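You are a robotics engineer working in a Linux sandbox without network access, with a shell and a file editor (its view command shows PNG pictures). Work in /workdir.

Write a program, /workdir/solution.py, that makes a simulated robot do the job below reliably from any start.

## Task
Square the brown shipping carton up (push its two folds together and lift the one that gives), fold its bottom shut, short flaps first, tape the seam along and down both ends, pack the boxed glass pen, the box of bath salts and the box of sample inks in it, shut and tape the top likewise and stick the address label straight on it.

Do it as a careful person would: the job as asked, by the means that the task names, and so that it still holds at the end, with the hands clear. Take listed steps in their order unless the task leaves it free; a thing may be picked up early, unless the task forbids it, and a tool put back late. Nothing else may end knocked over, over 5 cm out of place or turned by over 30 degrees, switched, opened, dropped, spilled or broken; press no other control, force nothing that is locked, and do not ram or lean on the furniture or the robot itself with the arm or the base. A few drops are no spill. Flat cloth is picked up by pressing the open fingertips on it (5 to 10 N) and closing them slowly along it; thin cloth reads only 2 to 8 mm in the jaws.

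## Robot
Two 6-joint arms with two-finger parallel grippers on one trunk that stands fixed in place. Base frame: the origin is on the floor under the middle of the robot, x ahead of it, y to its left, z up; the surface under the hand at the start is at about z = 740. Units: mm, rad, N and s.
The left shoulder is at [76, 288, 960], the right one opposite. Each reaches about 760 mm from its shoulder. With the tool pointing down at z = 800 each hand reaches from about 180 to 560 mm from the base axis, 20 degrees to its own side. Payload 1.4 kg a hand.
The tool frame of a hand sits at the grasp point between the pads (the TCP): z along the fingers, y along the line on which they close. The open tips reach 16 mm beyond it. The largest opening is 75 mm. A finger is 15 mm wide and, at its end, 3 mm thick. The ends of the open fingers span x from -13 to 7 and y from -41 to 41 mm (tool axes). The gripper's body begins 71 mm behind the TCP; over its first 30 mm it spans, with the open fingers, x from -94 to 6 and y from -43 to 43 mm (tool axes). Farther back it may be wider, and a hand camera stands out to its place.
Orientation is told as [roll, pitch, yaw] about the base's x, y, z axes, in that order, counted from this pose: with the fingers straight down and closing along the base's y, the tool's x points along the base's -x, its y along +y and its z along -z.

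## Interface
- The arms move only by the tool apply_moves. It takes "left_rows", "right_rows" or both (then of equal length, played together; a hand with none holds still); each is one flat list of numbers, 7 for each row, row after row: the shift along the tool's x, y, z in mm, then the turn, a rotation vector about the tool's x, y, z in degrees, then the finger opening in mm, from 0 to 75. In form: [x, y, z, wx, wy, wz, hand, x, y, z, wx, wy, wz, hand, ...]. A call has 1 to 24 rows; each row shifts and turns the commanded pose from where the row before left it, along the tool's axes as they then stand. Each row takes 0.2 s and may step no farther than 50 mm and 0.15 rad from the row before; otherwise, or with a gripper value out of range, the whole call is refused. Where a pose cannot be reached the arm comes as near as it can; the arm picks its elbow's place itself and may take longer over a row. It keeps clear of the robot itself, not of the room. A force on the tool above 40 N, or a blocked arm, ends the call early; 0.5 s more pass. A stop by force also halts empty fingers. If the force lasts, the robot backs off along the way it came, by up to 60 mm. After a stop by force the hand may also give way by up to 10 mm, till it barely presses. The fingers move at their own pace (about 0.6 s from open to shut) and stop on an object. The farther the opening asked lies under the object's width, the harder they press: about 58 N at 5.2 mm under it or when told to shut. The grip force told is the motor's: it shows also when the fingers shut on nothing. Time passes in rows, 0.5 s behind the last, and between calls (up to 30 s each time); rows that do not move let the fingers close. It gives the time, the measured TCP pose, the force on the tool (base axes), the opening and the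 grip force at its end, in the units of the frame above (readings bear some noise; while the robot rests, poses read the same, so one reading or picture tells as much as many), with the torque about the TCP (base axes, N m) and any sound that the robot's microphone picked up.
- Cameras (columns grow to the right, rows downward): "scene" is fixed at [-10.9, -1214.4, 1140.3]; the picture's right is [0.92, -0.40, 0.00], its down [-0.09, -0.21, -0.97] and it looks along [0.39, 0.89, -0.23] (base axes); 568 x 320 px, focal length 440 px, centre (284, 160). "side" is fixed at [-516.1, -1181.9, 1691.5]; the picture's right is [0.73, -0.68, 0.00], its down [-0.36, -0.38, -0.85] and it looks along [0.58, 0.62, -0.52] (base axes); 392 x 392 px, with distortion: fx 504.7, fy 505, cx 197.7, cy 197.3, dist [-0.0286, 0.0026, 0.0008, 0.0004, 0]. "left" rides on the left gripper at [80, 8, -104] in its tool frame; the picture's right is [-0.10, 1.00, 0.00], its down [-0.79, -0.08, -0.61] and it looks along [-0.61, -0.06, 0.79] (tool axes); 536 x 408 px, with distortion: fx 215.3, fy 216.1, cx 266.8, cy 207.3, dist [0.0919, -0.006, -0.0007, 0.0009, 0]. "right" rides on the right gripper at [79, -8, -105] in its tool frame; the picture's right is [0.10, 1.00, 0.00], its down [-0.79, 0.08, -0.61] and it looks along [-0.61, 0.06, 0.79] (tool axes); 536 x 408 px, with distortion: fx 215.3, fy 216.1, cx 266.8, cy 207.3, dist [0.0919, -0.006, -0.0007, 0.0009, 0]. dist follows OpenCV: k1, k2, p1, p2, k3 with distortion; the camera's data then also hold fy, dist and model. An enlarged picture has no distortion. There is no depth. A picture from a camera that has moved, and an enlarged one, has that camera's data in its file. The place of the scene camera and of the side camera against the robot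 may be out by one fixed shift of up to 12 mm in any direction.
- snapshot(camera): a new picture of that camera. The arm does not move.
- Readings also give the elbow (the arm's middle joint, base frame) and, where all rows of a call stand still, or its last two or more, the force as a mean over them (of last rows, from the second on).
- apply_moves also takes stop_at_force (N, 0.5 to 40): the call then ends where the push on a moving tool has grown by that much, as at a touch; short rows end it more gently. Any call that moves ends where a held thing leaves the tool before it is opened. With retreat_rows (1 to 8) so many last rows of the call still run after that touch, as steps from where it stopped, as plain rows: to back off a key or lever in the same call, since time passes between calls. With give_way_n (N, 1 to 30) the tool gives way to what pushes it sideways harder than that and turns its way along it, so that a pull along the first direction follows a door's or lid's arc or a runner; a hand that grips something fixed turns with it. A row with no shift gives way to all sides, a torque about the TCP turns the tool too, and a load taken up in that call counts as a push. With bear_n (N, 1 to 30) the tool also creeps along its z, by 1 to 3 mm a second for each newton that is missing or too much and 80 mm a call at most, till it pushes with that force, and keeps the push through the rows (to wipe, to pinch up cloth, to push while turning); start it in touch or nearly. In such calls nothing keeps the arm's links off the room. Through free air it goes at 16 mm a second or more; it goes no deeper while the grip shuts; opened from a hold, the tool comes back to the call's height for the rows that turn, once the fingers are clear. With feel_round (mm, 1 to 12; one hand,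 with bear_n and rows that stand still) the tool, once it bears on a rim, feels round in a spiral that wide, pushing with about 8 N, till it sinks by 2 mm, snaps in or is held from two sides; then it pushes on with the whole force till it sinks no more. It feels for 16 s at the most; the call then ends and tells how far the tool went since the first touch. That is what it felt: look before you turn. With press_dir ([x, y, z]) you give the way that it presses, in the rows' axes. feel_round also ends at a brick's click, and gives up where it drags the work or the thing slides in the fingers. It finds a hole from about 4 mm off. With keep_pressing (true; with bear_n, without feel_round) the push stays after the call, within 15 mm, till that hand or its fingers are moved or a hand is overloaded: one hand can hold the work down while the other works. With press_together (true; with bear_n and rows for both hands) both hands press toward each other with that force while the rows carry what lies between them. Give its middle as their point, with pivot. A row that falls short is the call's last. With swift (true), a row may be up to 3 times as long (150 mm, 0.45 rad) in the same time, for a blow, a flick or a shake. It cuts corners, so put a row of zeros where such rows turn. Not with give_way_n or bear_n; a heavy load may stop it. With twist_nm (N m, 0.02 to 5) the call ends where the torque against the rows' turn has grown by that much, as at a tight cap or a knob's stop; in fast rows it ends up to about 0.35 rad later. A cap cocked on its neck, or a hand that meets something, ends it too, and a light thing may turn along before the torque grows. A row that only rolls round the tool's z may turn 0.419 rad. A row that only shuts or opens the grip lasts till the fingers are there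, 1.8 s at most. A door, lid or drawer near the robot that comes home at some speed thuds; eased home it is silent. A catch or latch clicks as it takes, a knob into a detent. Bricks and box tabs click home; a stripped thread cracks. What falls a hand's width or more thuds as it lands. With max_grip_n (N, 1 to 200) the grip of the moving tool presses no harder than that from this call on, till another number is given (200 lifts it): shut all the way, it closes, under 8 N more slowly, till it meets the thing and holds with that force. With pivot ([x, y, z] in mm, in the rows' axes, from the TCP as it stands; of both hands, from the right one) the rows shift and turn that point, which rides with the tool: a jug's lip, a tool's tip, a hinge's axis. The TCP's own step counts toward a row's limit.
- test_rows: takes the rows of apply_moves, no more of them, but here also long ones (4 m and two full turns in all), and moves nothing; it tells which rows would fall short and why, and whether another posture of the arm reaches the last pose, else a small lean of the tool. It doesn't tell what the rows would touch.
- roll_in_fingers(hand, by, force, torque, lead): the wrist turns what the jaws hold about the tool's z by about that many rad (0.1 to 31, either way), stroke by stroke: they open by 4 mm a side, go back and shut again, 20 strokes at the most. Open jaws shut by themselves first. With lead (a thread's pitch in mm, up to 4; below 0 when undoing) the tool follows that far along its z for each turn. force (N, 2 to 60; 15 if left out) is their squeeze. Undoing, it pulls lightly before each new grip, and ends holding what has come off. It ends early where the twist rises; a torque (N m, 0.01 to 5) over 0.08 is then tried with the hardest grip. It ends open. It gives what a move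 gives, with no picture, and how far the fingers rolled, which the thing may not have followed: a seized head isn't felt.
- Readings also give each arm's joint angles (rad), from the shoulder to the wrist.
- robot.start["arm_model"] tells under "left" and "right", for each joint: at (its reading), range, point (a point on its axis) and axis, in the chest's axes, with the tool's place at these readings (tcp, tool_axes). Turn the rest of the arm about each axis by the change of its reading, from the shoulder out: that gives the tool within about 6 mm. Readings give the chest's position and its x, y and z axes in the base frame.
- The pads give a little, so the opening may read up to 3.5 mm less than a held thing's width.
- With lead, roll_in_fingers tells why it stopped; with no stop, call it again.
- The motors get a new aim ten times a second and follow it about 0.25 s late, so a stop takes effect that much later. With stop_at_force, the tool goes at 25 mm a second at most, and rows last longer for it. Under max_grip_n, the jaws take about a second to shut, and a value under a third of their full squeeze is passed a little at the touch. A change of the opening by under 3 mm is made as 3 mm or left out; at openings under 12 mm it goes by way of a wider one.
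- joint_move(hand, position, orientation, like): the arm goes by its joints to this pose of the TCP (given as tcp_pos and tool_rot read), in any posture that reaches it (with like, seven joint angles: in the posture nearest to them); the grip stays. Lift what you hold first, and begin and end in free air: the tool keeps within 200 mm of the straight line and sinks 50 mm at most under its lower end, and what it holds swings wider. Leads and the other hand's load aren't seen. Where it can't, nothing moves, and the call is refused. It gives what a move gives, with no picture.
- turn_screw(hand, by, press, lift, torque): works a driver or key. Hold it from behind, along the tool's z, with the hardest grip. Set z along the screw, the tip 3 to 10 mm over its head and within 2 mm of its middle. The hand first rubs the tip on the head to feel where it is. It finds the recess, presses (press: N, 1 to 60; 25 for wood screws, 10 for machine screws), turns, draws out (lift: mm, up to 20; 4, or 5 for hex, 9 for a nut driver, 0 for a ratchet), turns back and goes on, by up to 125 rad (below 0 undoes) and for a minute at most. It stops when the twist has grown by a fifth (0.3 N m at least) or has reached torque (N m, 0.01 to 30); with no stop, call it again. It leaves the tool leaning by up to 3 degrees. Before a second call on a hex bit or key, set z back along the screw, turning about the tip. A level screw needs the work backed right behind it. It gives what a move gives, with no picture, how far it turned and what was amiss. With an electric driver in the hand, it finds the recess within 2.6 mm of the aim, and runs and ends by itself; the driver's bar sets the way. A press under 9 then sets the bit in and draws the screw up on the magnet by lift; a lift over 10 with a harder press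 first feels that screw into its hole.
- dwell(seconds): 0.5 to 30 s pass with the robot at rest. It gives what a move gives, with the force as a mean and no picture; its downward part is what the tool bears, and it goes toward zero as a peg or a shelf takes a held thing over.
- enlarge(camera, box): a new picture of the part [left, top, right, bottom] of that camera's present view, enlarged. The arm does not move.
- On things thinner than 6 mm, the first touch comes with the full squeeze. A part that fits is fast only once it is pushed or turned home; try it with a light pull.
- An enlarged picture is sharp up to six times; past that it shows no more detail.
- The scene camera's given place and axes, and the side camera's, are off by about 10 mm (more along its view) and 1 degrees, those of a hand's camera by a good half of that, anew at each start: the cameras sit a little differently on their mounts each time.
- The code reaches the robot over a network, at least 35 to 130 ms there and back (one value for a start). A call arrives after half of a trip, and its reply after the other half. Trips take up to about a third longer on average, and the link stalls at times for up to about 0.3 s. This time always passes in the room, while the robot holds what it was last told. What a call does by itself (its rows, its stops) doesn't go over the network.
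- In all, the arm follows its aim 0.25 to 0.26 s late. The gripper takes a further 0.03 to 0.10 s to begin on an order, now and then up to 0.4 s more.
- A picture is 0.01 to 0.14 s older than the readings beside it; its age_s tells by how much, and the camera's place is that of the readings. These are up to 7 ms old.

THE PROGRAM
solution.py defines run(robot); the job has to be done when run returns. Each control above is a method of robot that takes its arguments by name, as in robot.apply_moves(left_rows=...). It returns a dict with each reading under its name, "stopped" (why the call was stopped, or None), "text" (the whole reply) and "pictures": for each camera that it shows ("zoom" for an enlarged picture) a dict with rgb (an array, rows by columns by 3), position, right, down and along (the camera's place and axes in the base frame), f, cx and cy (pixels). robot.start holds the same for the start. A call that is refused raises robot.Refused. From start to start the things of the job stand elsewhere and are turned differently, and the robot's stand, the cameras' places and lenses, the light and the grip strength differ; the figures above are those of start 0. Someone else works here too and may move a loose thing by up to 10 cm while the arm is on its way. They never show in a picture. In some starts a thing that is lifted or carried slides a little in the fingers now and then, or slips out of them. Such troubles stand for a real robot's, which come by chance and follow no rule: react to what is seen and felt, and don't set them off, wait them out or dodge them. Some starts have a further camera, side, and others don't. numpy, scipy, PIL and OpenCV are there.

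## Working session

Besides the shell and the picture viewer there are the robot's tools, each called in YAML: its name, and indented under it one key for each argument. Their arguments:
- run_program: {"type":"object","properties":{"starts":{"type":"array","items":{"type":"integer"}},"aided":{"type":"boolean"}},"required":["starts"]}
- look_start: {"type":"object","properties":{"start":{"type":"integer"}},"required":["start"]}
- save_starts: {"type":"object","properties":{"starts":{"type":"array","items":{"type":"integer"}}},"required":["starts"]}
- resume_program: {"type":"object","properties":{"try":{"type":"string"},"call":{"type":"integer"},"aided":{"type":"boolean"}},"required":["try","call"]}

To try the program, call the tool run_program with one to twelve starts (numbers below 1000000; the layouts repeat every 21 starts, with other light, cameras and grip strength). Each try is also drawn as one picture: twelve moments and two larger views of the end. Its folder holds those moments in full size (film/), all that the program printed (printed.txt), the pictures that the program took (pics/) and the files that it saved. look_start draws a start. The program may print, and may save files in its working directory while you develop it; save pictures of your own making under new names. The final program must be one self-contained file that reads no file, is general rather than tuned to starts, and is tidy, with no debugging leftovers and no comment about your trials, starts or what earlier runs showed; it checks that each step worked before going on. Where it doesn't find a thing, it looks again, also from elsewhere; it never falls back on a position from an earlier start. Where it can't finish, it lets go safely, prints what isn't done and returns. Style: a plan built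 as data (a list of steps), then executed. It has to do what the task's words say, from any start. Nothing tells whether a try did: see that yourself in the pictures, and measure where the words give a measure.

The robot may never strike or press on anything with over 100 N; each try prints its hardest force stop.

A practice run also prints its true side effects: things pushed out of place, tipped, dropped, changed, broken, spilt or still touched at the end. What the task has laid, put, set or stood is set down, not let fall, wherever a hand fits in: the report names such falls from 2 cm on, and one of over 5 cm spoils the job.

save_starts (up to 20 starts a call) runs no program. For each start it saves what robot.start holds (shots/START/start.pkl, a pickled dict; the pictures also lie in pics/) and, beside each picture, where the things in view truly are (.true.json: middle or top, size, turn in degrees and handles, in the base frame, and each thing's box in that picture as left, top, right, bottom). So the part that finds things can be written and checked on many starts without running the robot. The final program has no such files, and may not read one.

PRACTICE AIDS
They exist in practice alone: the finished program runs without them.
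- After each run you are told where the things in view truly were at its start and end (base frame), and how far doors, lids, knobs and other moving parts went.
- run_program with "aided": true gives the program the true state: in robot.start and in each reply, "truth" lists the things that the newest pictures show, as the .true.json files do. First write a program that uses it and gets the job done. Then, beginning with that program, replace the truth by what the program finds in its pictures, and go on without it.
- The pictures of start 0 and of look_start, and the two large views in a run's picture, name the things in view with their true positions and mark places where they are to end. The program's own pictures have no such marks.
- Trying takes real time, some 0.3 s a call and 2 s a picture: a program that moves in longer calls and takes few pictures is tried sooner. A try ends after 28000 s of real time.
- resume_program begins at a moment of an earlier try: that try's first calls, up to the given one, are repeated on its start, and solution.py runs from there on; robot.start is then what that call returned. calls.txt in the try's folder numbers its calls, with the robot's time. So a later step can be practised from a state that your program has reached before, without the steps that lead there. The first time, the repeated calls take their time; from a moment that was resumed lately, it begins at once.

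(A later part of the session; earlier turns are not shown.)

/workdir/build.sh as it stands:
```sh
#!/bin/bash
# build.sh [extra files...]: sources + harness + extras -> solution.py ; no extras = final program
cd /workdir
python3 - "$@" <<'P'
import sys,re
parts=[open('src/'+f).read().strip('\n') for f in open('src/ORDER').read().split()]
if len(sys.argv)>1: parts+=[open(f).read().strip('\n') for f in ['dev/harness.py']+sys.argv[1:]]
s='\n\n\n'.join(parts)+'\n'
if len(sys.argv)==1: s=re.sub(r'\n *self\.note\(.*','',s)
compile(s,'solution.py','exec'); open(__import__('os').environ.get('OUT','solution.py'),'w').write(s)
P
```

View /tmp/m.png

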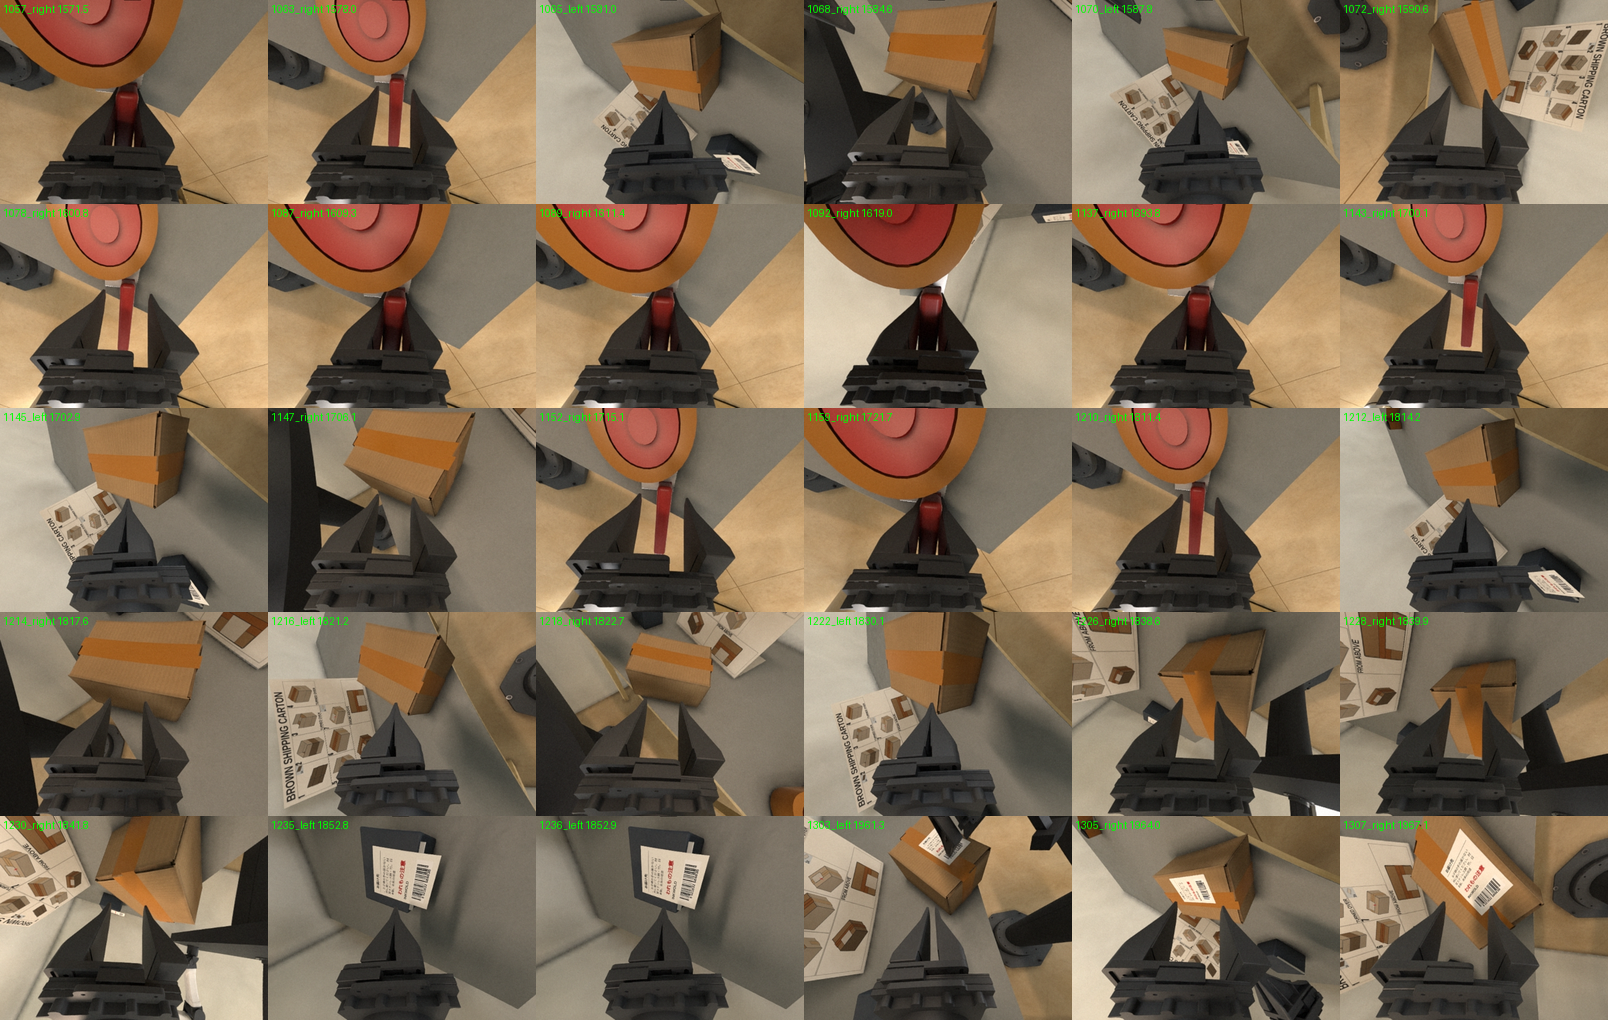

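```bash
cd /workdir && cp solution.py /workdir/runs/final_104.py && ./build.sh dev/aid.py
```

```text
(no output)
```

run_program:
  starts: [200,201,207,209,211,213]
  aided: true

```text
start 200: the program ran to its end; ended at 1696 s after 1063 calls; force stops 0; side effects: none; picture: runs/105_start200/film.png
truly, at the start (base frame, mm): brown shipping carton middle [471.0, -138.0, 742.0], turned -80.0 degrees; boxed glass pen middle [401.0, 271.0, 756.0], turned 113.0 degrees; brown shipping carton inside top [422.0, -146.0, 818.0], turned -80.0 degrees; box of bath salts middle [511.0, 205.0, 760.0], turned -92.0 degrees; box of sample inks middle [597.0, 73.0, 762.0], turned 161.0 degrees; address label middle [604.0, 196.0, 815.0], turned -94.0 degrees; brown shipping carton left bottom flap middle [376.0, -113.0, 748.0], turned to 0.0 degrees (shut 90.0, open 0.0); brown shipping carton front bottom flap middle [379.0, -153.0, 742.0], turned to 0.0 degrees (shut 90.0, open 0.0); brown shipping carton left wall middle [465.0, -98.0, 748.0], turned to 2.0 degrees (shut 90.0, open 0.0); brown shipping carton back bottom flap middle [403.0, -301.0, 751.0], turned to 0.0 degrees (shut 90.0, open 0.0); brown shipping carton left top flap middle [553.0, -83.0, 748.0], turned to 0.0 degrees (shut 90.0, open 0.0); brown shipping carton front top flap middle [564.0, -122.0, 742.0], turned to 0.0 degrees (shut 90.0, open 0.0); brown shipping carton back wall middle [496.0, -286.0, 751.0], turned to 178.0 degrees (shut 90.0, open 0.0); brown shipping carton right bottom flap middle [414.0, -340.0, 744.0], turned to -0.0 degrees (shut 90.0, open 0.0); brown shipping carton right wall middle [503.0, -326.0, 744.0], turned to 2.0 degrees (shut 90.0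, open 0.0); brown shipping carton back top flap middle [589.0, -270.0, 751.0], turned to 0.0 degrees (shut 90.0, open 0.0)
truly, at the end (base frame, mm): brown shipping carton middle [507.0, -116.0, 797.0], turned -49.0 degrees; boxed glass pen middle [489.0, -140.0, 764.0], turned 131.0 degrees; brown shipping carton inside top [449.0, -167.0, 748.0], turned -49.0 degrees; box of bath salts middle [443.0, -180.0, 767.0], turned -48.0 degrees; box of sample inks middle [430.0, -180.0, 810.0], turned 41.0 degrees; address label middle [423.0, -178.0, 855.0], turned -138.0 degrees; brown shipping carton back top flap middle [418.0, -190.0, 853.0], turned to 90.4 degrees (shut 90.0, open 0.0); brown shipping carton back wall middle [390.0, -216.0, 797.0], turned to 89.0 degrees (shut 90.0, open 0.0); brown shipping carton right top flap middle [501.0, -224.0, 847.0], turned to 92.7 degrees (shut 90.0, open 0.0); brown shipping carton left top flap middle [396.0, -107.0, 848.0], turned to 91.8 degrees (shut 90.0, open 0.0); brown shipping carton right wall middle [525.0, -254.0, 797.0], turned to 91.0 degrees (shut 90.0, open 0.0); brown shipping carton front top flap middle [478.0, -141.0, 853.0], turned to 90.3 degrees (shut 90.0, open 0.0); brown shipping carton back bottom flap middle [418.0, -190.0, 742.0], turned to 90.0 degrees (shut 90.0, open 0.0); brown shipping carton right bottom flap middle [501.0, -224.0, 745.0], turned to 89.7 degrees (shut 90.0, open 0.0); brown shipping carton left wall middle [371.0, -78.0, 797.0], turned to 91.0 degrees (shut 90.0, open 0.0); brown shipping carton left bottom flap middle [396.0, -107.0, 745.0], turned to 89.7 degrees (shut 90.0, open 0.0)
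truly, parts that move: brown shipping carton left bottom flap turns from 90 (shut) to 0 (open) degrees: 0 at the start, 0 to 148.3 on the way, 89.7 at the end; brown shipping carton front bottom flap turns from 90 (shut) to 0 (open) degrees: 0 at the start, 0 to 90.5 on the way, 90 at the end; brown shipping carton left wall turns from 90 (shut) to 0 (open) degrees: 2 at the start, 2 to 135 on the way, 91 at the end; brown shipping carton back bottom flap turns from 90 (shut) to 0 (open) degrees: 0 at the start, 0 to 90.4 on the way, 90 at the end; brown shipping carton left top flap turns from 90 (shut) to 0 (open) degrees: 0 at the start, 0 to 151.4 on the way, 91.8 at the end; brown shipping carton front top flap turns from 90 (shut) to 0 (open) degrees: 0 at the start, -2.7 to 90.5 on the way, 90.3 at the end; brown shipping carton back wall turns from 90 (shut) to 0 (open) degrees: 178 at the start, 45 to 178 on the way, 89 at the end; brown shipping carton right bottom flap turns from 90 (shut) to 0 (open) degrees: -0 at the start, -0 to 156.5 on the way, 89.7 at the end
tape the bottom: a hand has lost what it held
pack the inks: a hand has lost what it held
put the tape gun back: the hand has missed the tape gun
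Done.

start 201: the program ran to its end; ended at 1675 s after 982 calls; force stops 0; side effects: none; picture: runs/105_start201/film.png
truly, at the start (base frame, mm): brown shipping carton middle [494.0, -207.0, 742.0], turned -93.0 degrees; boxed glass pen middle [276.0, 72.0, 756.0], turned 97.0 degrees; brown shipping carton inside top [445.0, -204.0, 818.0], turned -93.0 degrees; box of bath salts middle [398.0, 168.0, 760.0], turned 151.0 degrees; box of sample inks middle [358.0, -44.0, 762.0], turned -83.0 degrees; address label middle [593.0, 19.0, 815.0], turned -90.0 degrees; brown shipping carton front bottom flap middle [400.0, -201.0, 742.0], turned to 0.0 degrees (shut 90.0, open 0.0); brown shipping carton left bottom flap middle [407.0, -162.0, 748.0], turned to 0.0 degrees (shut 90.0, open 0.0); brown shipping carton back bottom flap middle [392.0, -351.0, 751.0], turned to 0.0 degrees (shut 90.0, open 0.0); brown shipping carton left wall middle [496.0, -167.0, 748.0], turned to 2.0 degrees (shut 90.0, open 0.0); brown shipping carton right bottom flap middle [394.0, -391.0, 744.0], turned to -0.0 degrees (shut 90.0, open 0.0); brown shipping carton back wall middle [486.0, -356.0, 751.0], turned to 178.0 degrees (shut 90.0, open 0.0); brown shipping carton right wall middle [484.0, -397.0, 744.0], turned to 2.0 degrees (shut 90.0, open 0.0); label feeder middle [619.0, 18.0, 777.0], turned -90.0 degrees; brown shipping carton left top flap middle [586.0, -172.0, 748.0], turned to 0.0 degrees (shut 90.0, open 0.0); brown shipping carton front top flap middle [588.0, -212.0, 742.0], turned to 0.0 degrees (shut 90.0, open 0.0)
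truly, at the end (base frame, mm): brown shipping carton middle [507.0, -123.0, 797.0], turned -54.0 degrees; boxed glass pen middle [482.0, -138.0, 764.0], turned 126.0 degrees; brown shipping carton inside top [445.0, -168.0, 748.0], turned -54.0 degrees; box of bath salts middle [435.0, -180.0, 767.0], turned -54.0 degrees; box of sample inks middle [428.0, -180.0, 810.0], turned -145.0 degrees; address label middle [414.0, -181.0, 855.0], turned -144.0 degrees; brown shipping carton back top flap middle [414.0, -192.0, 853.0], turned to 90.2 degrees (shut 90.0, open 0.0); brown shipping carton back wall middle [383.0, -214.0, 797.0], turned to 90.6 degrees (shut 90.0, open 0.0); brown shipping carton right top flap middle [491.0, -232.0, 849.0], turned to 89.9 degrees (shut 90.0, open 0.0); brown shipping carton right wall middle [513.0, -263.0, 797.0], turned to 89.4 degrees (shut 90.0, open 0.0); brown shipping carton left top flap middle [400.0, -104.0, 849.0], turned to 89.9 degrees (shut 90.0, open 0.0); brown shipping carton front top flap middle [476.0, -145.0, 853.0], turned to 90.2 degrees (shut 90.0, open 0.0); brown shipping carton back bottom flap middle [414.0, -192.0, 742.0], turned to 90.0 degrees (shut 90.0, open 0.0); brown shipping carton right bottom flap middle [491.0, -232.0, 745.0], turned to 89.7 degrees (shut 90.0, open 0.0); brown shipping carton left wall middle [377.0, -74.0, 797.0], turned to 89.4 degrees (shut 90.0, open 0.0); brown shipping carton left bottom flap middle [400.0, -104.0, 745.0], turned to 89.7 degrees (shut 90.0, open 0.0)
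truly, parts that move: brown shipping carton front bottom flap turns from 90 (shut) to 0 (open) degrees: 0 at the start, -1.8 to 90.3 on the way, 90 at the end; brown shipping carton left bottom flap turns from 90 (shut) to 0 (open) degrees: 0 at the start, 0 to 142.4 on the way, 89.7 at the end; brown shipping carton back bottom flap turns from 90 (shut) to 0 (open) degrees: 0 at the start, -1.9 to 90.3 on the way, 90 at the end; brown shipping carton left wall turns from 90 (shut) to 0 (open) degrees: 2 at the start, 2 to 135 on the way, 89.4 at the end; brown shipping carton right bottom flap turns from 90 (shut) to 0 (open) degrees: -0 at the start, -0 to 147.8 on the way, 89.7 at the end; brown shipping carton back wall turns from 90 (shut) to 0 (open) degrees: 178 at the start, 45 to 178 on the way, 90.6 at the end; brown shipping carton right wall turns from 90 (shut) to 0 (open) degrees: 2 at the start, 2 to 135 on the way, 89.4 at the end; brown shipping carton left top flap turns from 90 (shut) to 0 (open) degrees: 0 at the start, 0 to 143.1 on the way, 89.9 at the end
move the goods out of the way: the bath salts no longer lies as the grasp needs it
stand the carton upright: there is no room to work in
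stand the carton upright: there is no room to work in
stand the carton upright: the hands cannot turn the carton over
Done.

start 207: the program ran to its end; ended at 1511 s after 903 calls; force stops 0; side effects: none; picture: runs/105_start207/film.png
truly, at the start (base frame, mm): brown shipping carton middle [475.0, -175.0, 742.0], turned -90.0 degrees; boxed glass pen middle [382.0, 198.0, 756.0], turned 86.0 degrees; brown shipping carton inside top [425.0, -175.0, 818.0], turned -90.0 degrees; box of bath salts middle [492.0, 219.0, 760.0], turned -48.0 degrees; box of sample inks middle [358.0, -7.0, 762.0], turned -144.0 degrees; address label middle [600.0, 70.0, 815.0], turned -90.0 degrees; brown shipping carton front bottom flap middle [381.0, -175.0, 742.0], turned to 0.0 degrees (shut 90.0, open 0.0); brown shipping carton left bottom flap middle [385.0, -135.0, 748.0], turned to 0.0 degrees (shut 90.0, open 0.0); brown shipping carton back bottom flap middle [381.0, -325.0, 751.0], turned to 0.0 degrees (shut 90.0, open 0.0); brown shipping carton left wall middle [475.0, -135.0, 748.0], turned to 2.0 degrees (shut 90.0, open 0.0); brown shipping carton right bottom flap middle [385.0, -365.0, 744.0], turned to -0.0 degrees (shut 90.0, open 0.0); brown shipping carton back wall middle [475.0, -325.0, 751.0], turned to 178.0 degrees (shut 90.0, open 0.0); brown shipping carton right wall middle [475.0, -365.0, 744.0], turned to 2.0 degrees (shut 90.0, open 0.0); brown shipping carton left top flap middle [565.0, -135.0, 748.0], turned to 0.0 degrees (shut 90.0, open 0.0); brown shipping carton front top flap middle [569.0, -175.0, 742.0], turned to 0.0 degrees (shut 90.0, open 0.0); brown shipping carton back top flap middle [569.0, -325.0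, 751.0], turned to 0.0 degrees (shut 90.0, open 0.0)
truly, at the end (base frame, mm): brown shipping carton middle [505.0, -121.0, 797.0], turned -49.0 degrees; boxed glass pen middle [483.0, -139.0, 764.0], turned -50.0 degrees; brown shipping carton inside top [447.0, -171.0, 748.0], turned -49.0 degrees; box of bath salts middle [438.0, -184.0, 767.0], turned 132.0 degrees; box of sample inks middle [434.0, -186.0, 810.0], turned -139.0 degrees; address label middle [421.0, -188.0, 855.0], turned -140.0 degrees; brown shipping carton back top flap middle [419.0, -197.0, 853.0], turned to 90.2 degrees (shut 90.0, open 0.0); brown shipping carton back wall middle [390.0, -222.0, 797.0], turned to 90.5 degrees (shut 90.0, open 0.0); brown shipping carton right top flap middle [499.0, -231.0, 849.0], turned to 89.9 degrees (shut 90.0, open 0.0); brown shipping carton left top flap middle [396.0, -112.0, 849.0], turned to 89.9 degrees (shut 90.0, open 0.0); brown shipping carton right wall middle [524.0, -260.0, 797.0], turned to 89.5 degrees (shut 90.0, open 0.0); brown shipping carton front top flap middle [476.0, -146.0, 853.0], turned to 89.9 degrees (shut 90.0, open 0.0); brown shipping carton back bottom flap middle [419.0, -197.0, 742.0], turned to 90.0 degrees (shut 90.0, open 0.0); brown shipping carton left wall middle [371.0, -83.0, 797.0], turned to 89.5 degrees (shut 90.0, open 0.0); red tape gun middle [483.0, -594.0, 769.0], turned 10.0 degrees; brown shipping carton left bottom flap middle [396.0, -112.0, 745.0], turned to 89.7 degrees (shut 90.0, open 0.0)
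truly, parts that move: brown shipping carton front bottom flap turns from 90 (shut) to 0 (open) degrees: 0 at the start, 0 to 90.3 on the way, 90 at the end; brown shipping carton left bottom flap turns from 90 (shut) to 0 (open) degrees: 0 at the start, 0 to 143.7 on the way, 89.7 at the end; brown shipping carton back bottom flap turns from 90 (shut) to 0 (open) degrees: 0 at the start, 0 to 90.3 on the way, 90 at the end; brown shipping carton left wall turns from 90 (shut) to 0 (open) degrees: 2 at the start, 2 to 135 on the way, 89.5 at the end; brown shipping carton right bottom flap turns from 90 (shut) to 0 (open) degrees: -0 at the start, -0 to 147.9 on the way, 89.7 at the end; brown shipping carton back wall turns from 90 (shut) to 0 (open) degrees: 178 at the start, 45 to 178 on the way, 90.5 at the end; brown shipping carton right wall turns from 90 (shut) to 0 (open) degrees: 2 at the start, 2 to 135 on the way, 89.5 at the end; brown shipping carton left top flap turns from 90 (shut) to 0 (open) degrees: 0 at the start, 0 to 143.7 on the way, 89.9 at the end
Done.

start 209: the program ran to its end; ended at 1811 s after 1098 calls; force stops 0; side effects: none; picture: runs/105_start209/film.png
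truly, at the start (base frame, mm): boxed glass pen middle [417.0, 143.0, 756.0], turned -94.0 degrees; brown shipping carton inside top [448.0, -95.0, 818.0], turned -89.0 degrees; box of bath salts middle [507.0, 317.0, 760.0], turned 101.0 degrees; box of sample inks middle [557.0, 85.0, 762.0], turned 134.0 degrees; address label middle [681.0, 119.0, 815.0], turned -90.0 degrees; brown shipping carton front bottom flap middle [404.0, -95.0, 742.0], turned to 0.0 degrees (shut 90.0, open 0.0); brown shipping carton left bottom flap middle [407.0, -55.0, 748.0], turned to 0.0 degrees (shut 90.0, open 0.0); brown shipping carton back bottom flap middle [406.0, -245.0, 751.0], turned to 0.0 degrees (shut 90.0, open 0.0); brown shipping carton right bottom flap middle [410.0, -285.0, 744.0], turned to -0.0 degrees (shut 90.0, open 0.0); brown shipping carton left wall middle [497.0, -54.0, 748.0], turned to 2.0 degrees (shut 90.0, open 0.0); brown shipping carton back wall middle [500.0, -244.0, 751.0], turned to 178.0 degrees (shut 90.0, open 0.0); brown shipping carton right wall middle [500.0, -284.0, 744.0], turned to 2.0 degrees (shut 90.0, open 0.0); brown shipping carton left top flap middle [587.0, -53.0, 748.0], turned to 0.0 degrees (shut 90.0, open 0.0); brown shipping carton front top flap middle [592.0, -93.0, 742.0], turned to 0.0 degrees (shut 90.0, open 0.0); brown shipping carton back top flap middle [594.0, -243.0, 751.0], turned to 0.0 degrees (shut 90.0, open 0.0); brown shipping carton right top flap middle [590.0, -283.0, 744.0], turned to -0.0 degrees (shut 90.0, open 0.0)
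truly, at the end (base frame, mm): brown shipping carton middle [511.0, -112.0, 797.0], turned -49.0 degrees; boxed glass pen middle [496.0, -139.0, 764.0], turned 129.0 degrees; brown shipping carton inside top [453.0, -163.0, 748.0], turned -49.0 degrees; box of bath salts middle [443.0, -176.0, 767.0], turned 132.0 degrees; box of sample inks middle [435.0, -177.0, 810.0], turned 41.0 degrees; address label middle [427.0, -181.0, 855.0], turned -139.0 degrees; brown shipping carton back top flap middle [425.0, -189.0, 853.0], turned to 90.2 degrees (shut 90.0, open 0.0); brown shipping carton back wall middle [397.0, -215.0, 797.0], turned to 90.5 degrees (shut 90.0, open 0.0); brown shipping carton right top flap middle [506.0, -222.0, 849.0], turned to 89.9 degrees (shut 90.0, open 0.0); brown shipping carton left top flap middle [402.0, -104.0, 849.0], turned to 90.0 degrees (shut 90.0, open 0.0); brown shipping carton right wall middle [531.0, -251.0, 797.0], turned to 89.5 degrees (shut 90.0, open 0.0); brown shipping carton front top flap middle [482.0, -137.0, 853.0], turned to 90.2 degrees (shut 90.0, open 0.0); brown shipping carton back bottom flap middle [425.0, -189.0, 742.0], turned to 90.0 degrees (shut 90.0, open 0.0); red tape gun middle [525.0, -480.0, 769.0], turned 8.0 degrees; brown shipping carton right bottom flap middle [506.0, -222.0, 745.0], turned to 89.7 degrees (shut 90.0, open 0.0); brown shipping carton left wall middle [376.0, -76.0, 797.0], turned to 89.5 degrees (shut 90.0, open 0.0)
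truly, parts that move: brown shipping carton front bottom flap turns from 90 (shut) to 0 (open) degrees: 0 at the start, -1.2 to 90.3 on the way, 90 at the end; brown shipping carton left bottom flap turns from 90 (shut) to 0 (open) degrees: 0 at the start, 0 to 142.5 on the way, 89.7 at the end; brown shipping carton back bottom flap turns from 90 (shut) to 0 (open) degrees: 0 at the start, -1.4 to 90.3 on the way, 90 at the end; brown shipping carton right bottom flap turns from 90 (shut) to 0 (open) degrees: -0 at the start, -0 to 148.8 on the way, 89.7 at the end; brown shipping carton left wall turns from 90 (shut) to 0 (open) degrees: 2 at the start, 2 to 135 on the way, 89.5 at the end; brown shipping carton back wall turns from 90 (shut) to 0 (open) degrees: 178 at the start, 45 to 178 on the way, 90.5 at the end; brown shipping carton right wall turns from 90 (shut) to 0 (open) degrees: 2 at the start, 2 to 135 on the way, 89.5 at the end; brown shipping carton left top flap turns from 90 (shut) to 0 (open) degrees: 0 at the start, 0 to 148.5 on the way, 90 at the end
Done.

start 211: the program ran to its end; ended at 1875 s after 1146 calls; force stops 0; side effects: none; picture: runs/105_start211/film.png
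truly, at the start (base frame, mm): boxed glass pen middle [414.0, 174.0, 756.0], turned -82.0 degrees; brown shipping carton inside top [443.0, -267.0, 818.0], turned -90.0 degrees; box of bath salts middle [540.0, 165.0, 760.0], turned 107.0 degrees; box of sample inks middle [438.0, -63.0, 762.0], turned 173.0 degrees; address label middle [650.0, 15.0, 815.0], turned -82.0 degrees; brown shipping carton left bottom flap middle [403.0, -226.0, 748.0], turned to 0.0 degrees (shut 90.0, open 0.0); brown shipping carton front bottom flap middle [399.0, -266.0, 742.0], turned to 0.0 degrees (shut 90.0, open 0.0); brown shipping carton left wall middle [493.0, -227.0, 748.0], turned to 2.0 degrees (shut 90.0, open 0.0); brown shipping carton back bottom flap middle [398.0, -416.0, 751.0], turned to 0.0 degrees (shut 90.0, open 0.0); brown shipping carton right bottom flap middle [402.0, -456.0, 744.0], turned to -0.0 degrees (shut 90.0, open 0.0); brown shipping carton left top flap middle [583.0, -227.0, 748.0], turned to 0.0 degrees (shut 90.0, open 0.0); brown shipping carton back wall middle [492.0, -417.0, 751.0], turned to 178.0 degrees (shut 90.0, open 0.0); brown shipping carton front top flap middle [587.0, -267.0, 742.0], turned to 0.0 degrees (shut 90.0, open 0.0); brown shipping carton right wall middle [492.0, -457.0, 744.0], turned to 2.0 degrees (shut 90.0, open 0.0)
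truly, at the end (base frame, mm): brown shipping carton middle [511.0, -117.0, 797.0], turned -51.0 degrees; boxed glass pen middle [490.0, -142.0, 764.0], turned -52.0 degrees; brown shipping carton inside top [452.0, -166.0, 748.0], turned -51.0 degrees; box of bath salts middle [439.0, -180.0, 767.0], turned -51.0 degrees; box of sample inks middle [440.0, -180.0, 810.0], turned -141.0 degrees; address label middle [431.0, -180.0, 855.0], turned -139.0 degrees; brown shipping carton back top flap middle [426.0, -195.0, 853.0], turned to 90.3 degrees (shut 90.0, open 0.0); brown shipping carton back wall middle [396.0, -219.0, 797.0], turned to 92.3 degrees (shut 90.0, open 0.0); brown shipping carton right top flap middle [502.0, -230.0, 849.0], turned to 90.0 degrees (shut 90.0, open 0.0); brown shipping carton left top flap middle [405.0, -106.0, 849.0], turned to 90.7 degrees (shut 90.0, open 0.0); brown shipping carton right wall middle [527.0, -259.0, 797.0], turned to 87.7 degrees (shut 90.0, open 0.0); brown shipping carton front top flap middle [482.0, -142.0, 853.0], turned to 90.2 degrees (shut 90.0, open 0.0); brown shipping carton back bottom flap middle [426.0, -195.0, 742.0], turned to 90.0 degrees (shut 90.0, open 0.0); brown shipping carton right bottom flap middle [502.0, -230.0, 745.0], turned to 89.7 degrees (shut 90.0, open 0.0); brown shipping carton left wall middle [380.0, -78.0, 797.0], turned to 87.7 degrees (shut 90.0, open 0.0); brown shipping carton left bottom flap middle [405.0, -106.0, 745.0], turned to 89.7 degrees (shut 90.0, open 0.0)
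truly, parts that move: brown shipping carton left bottom flap turns from 90 (shut) to 0 (open) degrees: 0 at the start, 0 to 146.6 on the way, 89.7 at the end; brown shipping carton front bottom flap turns from 90 (shut) to 0 (open) degrees: 0 at the start, 0 to 90.4 on the way, 90 at the end; brown shipping carton left wall turns from 90 (shut) to 0 (open) degrees: 2 at the start, 2 to 135 on the way, 87.7 at the end; brown shipping carton back bottom flap turns from 90 (shut) to 0 (open) degrees: 0 at the start, 0 to 90.3 on the way, 90 at the end; brown shipping carton right bottom flap turns from 90 (shut) to 0 (open) degrees: -0 at the start, -0 to 150.8 on the way, 89.7 at the end; brown shipping carton left top flap turns from 90 (shut) to 0 (open) degrees: 0 at the start, 0 to 149.9 on the way, 90.7 at the end; brown shipping carton back wall turns from 90 (shut) to 0 (open) degrees: 178 at the start, 45 to 178 on the way, 92.3 at the end; brown shipping carton front top flap turns from 90 (shut) to 0 (open) degrees: 0 at the start, -4.7 to 90.3 on the way, 90.2 at the end
lay the tape gun ready: the hand has missed the tape gun
pack the inks: the hand has missed the inks
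Done.

start 213: the program ran to its end; ended at 1527 s after 908 calls; force stops 0; side effects: none; picture: runs/105_start213/film.png
truly, at the start (base frame, mm): boxed glass pen middle [348.0, 189.0, 756.0], turned -84.0 degrees; brown shipping carton inside top [477.0, -71.0, 818.0], turned -98.0 degrees; box of bath salts middle [451.0, 241.0, 760.0], turned 109.0 degrees; box of sample inks middle [539.0, 208.0, 762.0], turned 90.0 degrees; address label middle [657.0, 123.0, 815.0], turned -100.0 degrees; brown shipping carton front bottom flap middle [433.0, -65.0, 742.0], turned to 0.0 degrees (shut 90.0, open 0.0); brown shipping carton left bottom flap middle [442.0, -26.0, 748.0], turned to 0.0 degrees (shut 90.0, open 0.0); brown shipping carton back bottom flap middle [414.0, -214.0, 751.0], turned to 0.0 degrees (shut 90.0, open 0.0); brown shipping carton right bottom flap middle [412.0, -254.0, 744.0], turned to -0.0 degrees (shut 90.0, open 0.0); brown shipping carton left wall middle [531.0, -38.0, 748.0], turned to 2.0 degrees (shut 90.0, open 0.0); brown shipping carton back wall middle [507.0, -226.0, 751.0], turned to 178.0 degrees (shut 90.0, open 0.0); brown shipping carton right wall middle [501.0, -266.0, 744.0], turned to 2.0 degrees (shut 90.0, open 0.0); brown shipping carton left top flap middle [621.0, -49.0, 748.0], turned to 0.0 degrees (shut 90.0, open 0.0); brown shipping carton front top flap middle [619.0, -90.0, 742.0], turned to 0.0 degrees (shut 90.0, open 0.0); label feeder middle [682.0, 119.0, 777.0], turned -100.0 degrees; brown shipping carton back top flap middle [600.0, -238.0, 751.0], turned to 0.0 degrees (shut 90.0, open 0.0)
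truly, at the end (base frame, mm): brown shipping carton middle [502.0, -119.0, 797.0], turned -46.0 degrees; boxed glass pen middle [483.0, -135.0, 764.0], turned 134.0 degrees; brown shipping carton inside top [446.0, -172.0, 748.0], turned -46.0 degrees; box of bath salts middle [436.0, -186.0, 767.0], turned -46.0 degrees; box of sample inks middle [431.0, -186.0, 810.0], turned 43.0 degrees; address label middle [423.0, -188.0, 855.0], turned -136.0 degrees; brown shipping carton back top flap middle [417.0, -198.0, 853.0], turned to 90.3 degrees (shut 90.0, open 0.0); brown shipping carton back wall middle [390.0, -224.0, 797.0], turned to 89.4 degrees (shut 90.0, open 0.0); brown shipping carton right top flap middle [500.0, -228.0, 848.0], turned to 91.0 degrees (shut 90.0, open 0.0); brown shipping carton left top flap middle [391.0, -115.0, 849.0], turned to 90.0 degrees (shut 90.0, open 0.0); brown shipping carton front top flap middle [474.0, -145.0, 853.0], turned to 90.2 degrees (shut 90.0, open 0.0); brown shipping carton right wall middle [526.0, -256.0, 797.0], turned to 90.6 degrees (shut 90.0, open 0.0); brown shipping carton back bottom flap middle [417.0, -198.0, 742.0], turned to 90.0 degrees (shut 90.0, open 0.0); red tape gun middle [489.0, -535.0, 769.0], turned -1.0 degrees; brown shipping carton left wall middle [365.0, -87.0, 797.0], turned to 90.6 degrees (shut 90.0, open 0.0); brown shipping carton right bottom flap middle [500.0, -228.0, 745.0], turned to 89.7 degrees (shut 90.0, open 0.0)
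truly, parts that move: brown shipping carton front bottom flap turns from 90 (shut) to 0 (open) degrees: 0 at the start, 0 to 90.4 on the way, 90 at the end; brown shipping carton left bottom flap turns from 90 (shut) to 0 (open) degrees: 0 at the start, 0 to 143.4 on the way, 89.7 at the end; brown shipping carton back bottom flap turns from 90 (shut) to 0 (open) degrees: 0 at the start, 0 to 90.3 on the way, 90 at the end; brown shipping carton right bottom flap turns from 90 (shut) to 0 (open) degrees: -0 at the start, -0 to 151.9 on the way, 89.7 at the end; brown shipping carton left wall turns from 90 (shut) to 0 (open) degrees: 2 at the start, 2 to 135 on the way, 90.6 at the end; brown shipping carton back wall turns from 90 (shut) to 0 (open) degrees: 178 at the start, 45 to 178 on the way, 89.4 at the end; brown shipping carton right wall turns from 90 (shut) to 0 (open) degrees: 2 at the start, 2 to 135 on the way, 90.6 at the end; brown shipping carton left top flap turns from 90 (shut) to 0 (open) degrees: 0 at the start, 0 to 144.3 on the way, 90 at the end
Done.
```

```bash
cd /workdir && ls runs | tail -20 && grep -H "PRINT\|BAD\|IMPATIENT\|FAILED\|taped" runs/105_*/log.txt | cut -c1-220 | head -100
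```

```text
102_start107
103_start126
103_start128
103_start131
103_start141
103_start143
103_start145
104_start200
104_start201
104_start202
104_start203
104_start204
104_start205
105_start200
105_start201
105_start207
105_start209
105_start211
105_start213
final_104.py
runs/105_start200/log.txt:79 180s   relook 1 inks [505.9 399.3] -91 err [ -3.9 -10.9  -3.8] -0.0 tilt 0 BAD
runs/105_start200/log.txt:112 218s   relook 0 tape gun [ 401.8 -676.2] 26 err [12.1 -7.5 -1.1] 0.3 tilt 0 BAD
runs/105_start200/log.txt:316 591s   relook 1 tape gun [ 391.3 -683. ] 26 err [-0.4 -9.   6.1] 0.4 tilt 0 BAD
runs/105_start200/log.txt:402 717s   taped False
runs/105_start200/log.txt:428 751s PRINT tape the bottom: a hand has lost what it held @ tape>travel>play
runs/105_start200/log.txt:436 759s   search tape gun [ 442.  -703.9] 35 err [  3.1 -11.1  -1.9] 0.8 tilt 0 BAD
runs/105_start200/log.txt:451 779s   taped True
runs/105_start200/log.txt:540 945s   relook 1 pen [395.2  66.7] 150 err [ 9.6 -0.9  6. ] 0.1 tilt 0 BAD
runs/105_start200/log.txt:641 1096s   relook 1 inks [506.2 399. ] -91 err [ -3.6 -10.6  -4. ] -0.0 tilt 0 BAD
runs/105_start200/log.txt:666 1130s   relook 0 inks [371.4  71.6] 150 err [ 9.4 -2.6  0.7] 1.0 tilt 0 BAD
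runs/105_start200/log.txt:669 1132s   relook 1 inks [369.3  71. ] 150 err [10.9 -1.1  0.8] 1.0 tilt 0 BAD
runs/105_start200/log.txt:678 1145s PRINT pack the inks: a hand has lost what it held @ pack>lower>travel>play
runs/105_start200/log.txt:691 1159s   relook 0 inks [390.8  58.4] 144 err [13.2  0.9  2.3] 0.8 tilt 0 BAD
runs/105_start200/log.txt:695 1162s   relook 1 inks [392.2  58.6] 144 err [12.2 -0.2  3.4] 0.8 tilt 0 BAD
runs/105_start200/log.txt:848 1376s   relook 1 tape gun [ 444.5 -699.5] 35 err [ 7.6 -8.7  1.8] 0.5 tilt 0 BAD
runs/105_start200/log.txt:867 1395s   relook 0 tape gun [ 402.5 -683.1] 23 err [12.1 -7.4 -1.5] 1.0 tilt 0 BAD
runs/105_start200/log.txt:937 1504s   relook 1 tape gun [ 396.3 -688. ] 24 err [ 1.2 -9.4  5.7] 1.0 tilt 0 BAD
runs/105_start200/log.txt:949 1526s   taped True
runs/105_start200/log.txt:1027 1659s   relook 0 tape gun [ 401.1 -683. ] 24 err [ 7.6 -6.7  1.7] 0.9 tilt 0 BAD
runs/105_start200/log.txt:1030 1661s   relook 1 tape gun [ 403.2 -682.7] 24 err [ 9.6 -7.2  1.7] 1.0 tilt 0 BAD
runs/105_start200/log.txt:1035 1666s PRINT put the tape gun back: the hand has missed the tape gun @ return_gun>move>take
runs/105_start200/log.txt:1063 1696s PRINT Done.
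runs/105_start201/log.txt:69 169s PRINT move the goods out of the way: the bath salts no longer lies as the grasp needs it @ clear_goods>move_goods>move>take>hover>first
runs/105_start201/log.txt:448 778s   taped True
runs/105_start201/log.txt:466 806s PRINT stand the carton upright: there is no room to work in @ turn_over>arrange>roomiest>first
runs/105_start201/log.txt:471 841s PRINT stand the carton upright: there is no room to work in @ turn_over>arrange>roomiest>first
runs/105_start201/log.txt:493 918s PRINT stand the carton upright: the hands cannot turn the carton over @ turn_over>first
runs/105_start201/log.txt:875 1514s   taped True
runs/105_start201/log.txt:982 1675s PRINT Done.
runs/105_start207/log.txt:393 697s   taped True
runs/105_start207/log.txt:802 1353s   taped True
runs/105_start207/log.txt:903 1511s PRINT Done.
runs/105_start209/log.txt:423 769s   taped True
runs/105_start209/log.txt:895 1494s   taped False
runs/105_start209/log.txt:986 1640s   taped True
runs/105_start209/log.txt:1098 1811s PRINT Done.
runs/105_start211/log.txt:149 254s PRINT lay the tape gun ready: the hand has missed the tape gun @ lay_gun_ready>move>take
runs/105_start211/log.txt:490 839s   taped True
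runs/105_start211/log.txt:682 1175s PRINT pack the inks: the hand has missed the inks @ pack>move_goods>move>take
runs/105_start211/log.txt:957 1570s   taped False
runs/105_start211/log.txt:1042 1706s   taped True
runs/105_start211/log.txt:1146 1875s PRINT Done.
runs/105_start213/log.txt:50 102s   search inks [543.  208.9] 91 err [-0.9 -9.2 -6.4] 0.4 tilt 0 BAD
runs/105_start213/log.txt:387 708s   taped True
runs/105_start213/log.txt:808 1365s   taped True
runs/105_start213/log.txt:908 1527s PRINT Done.
```

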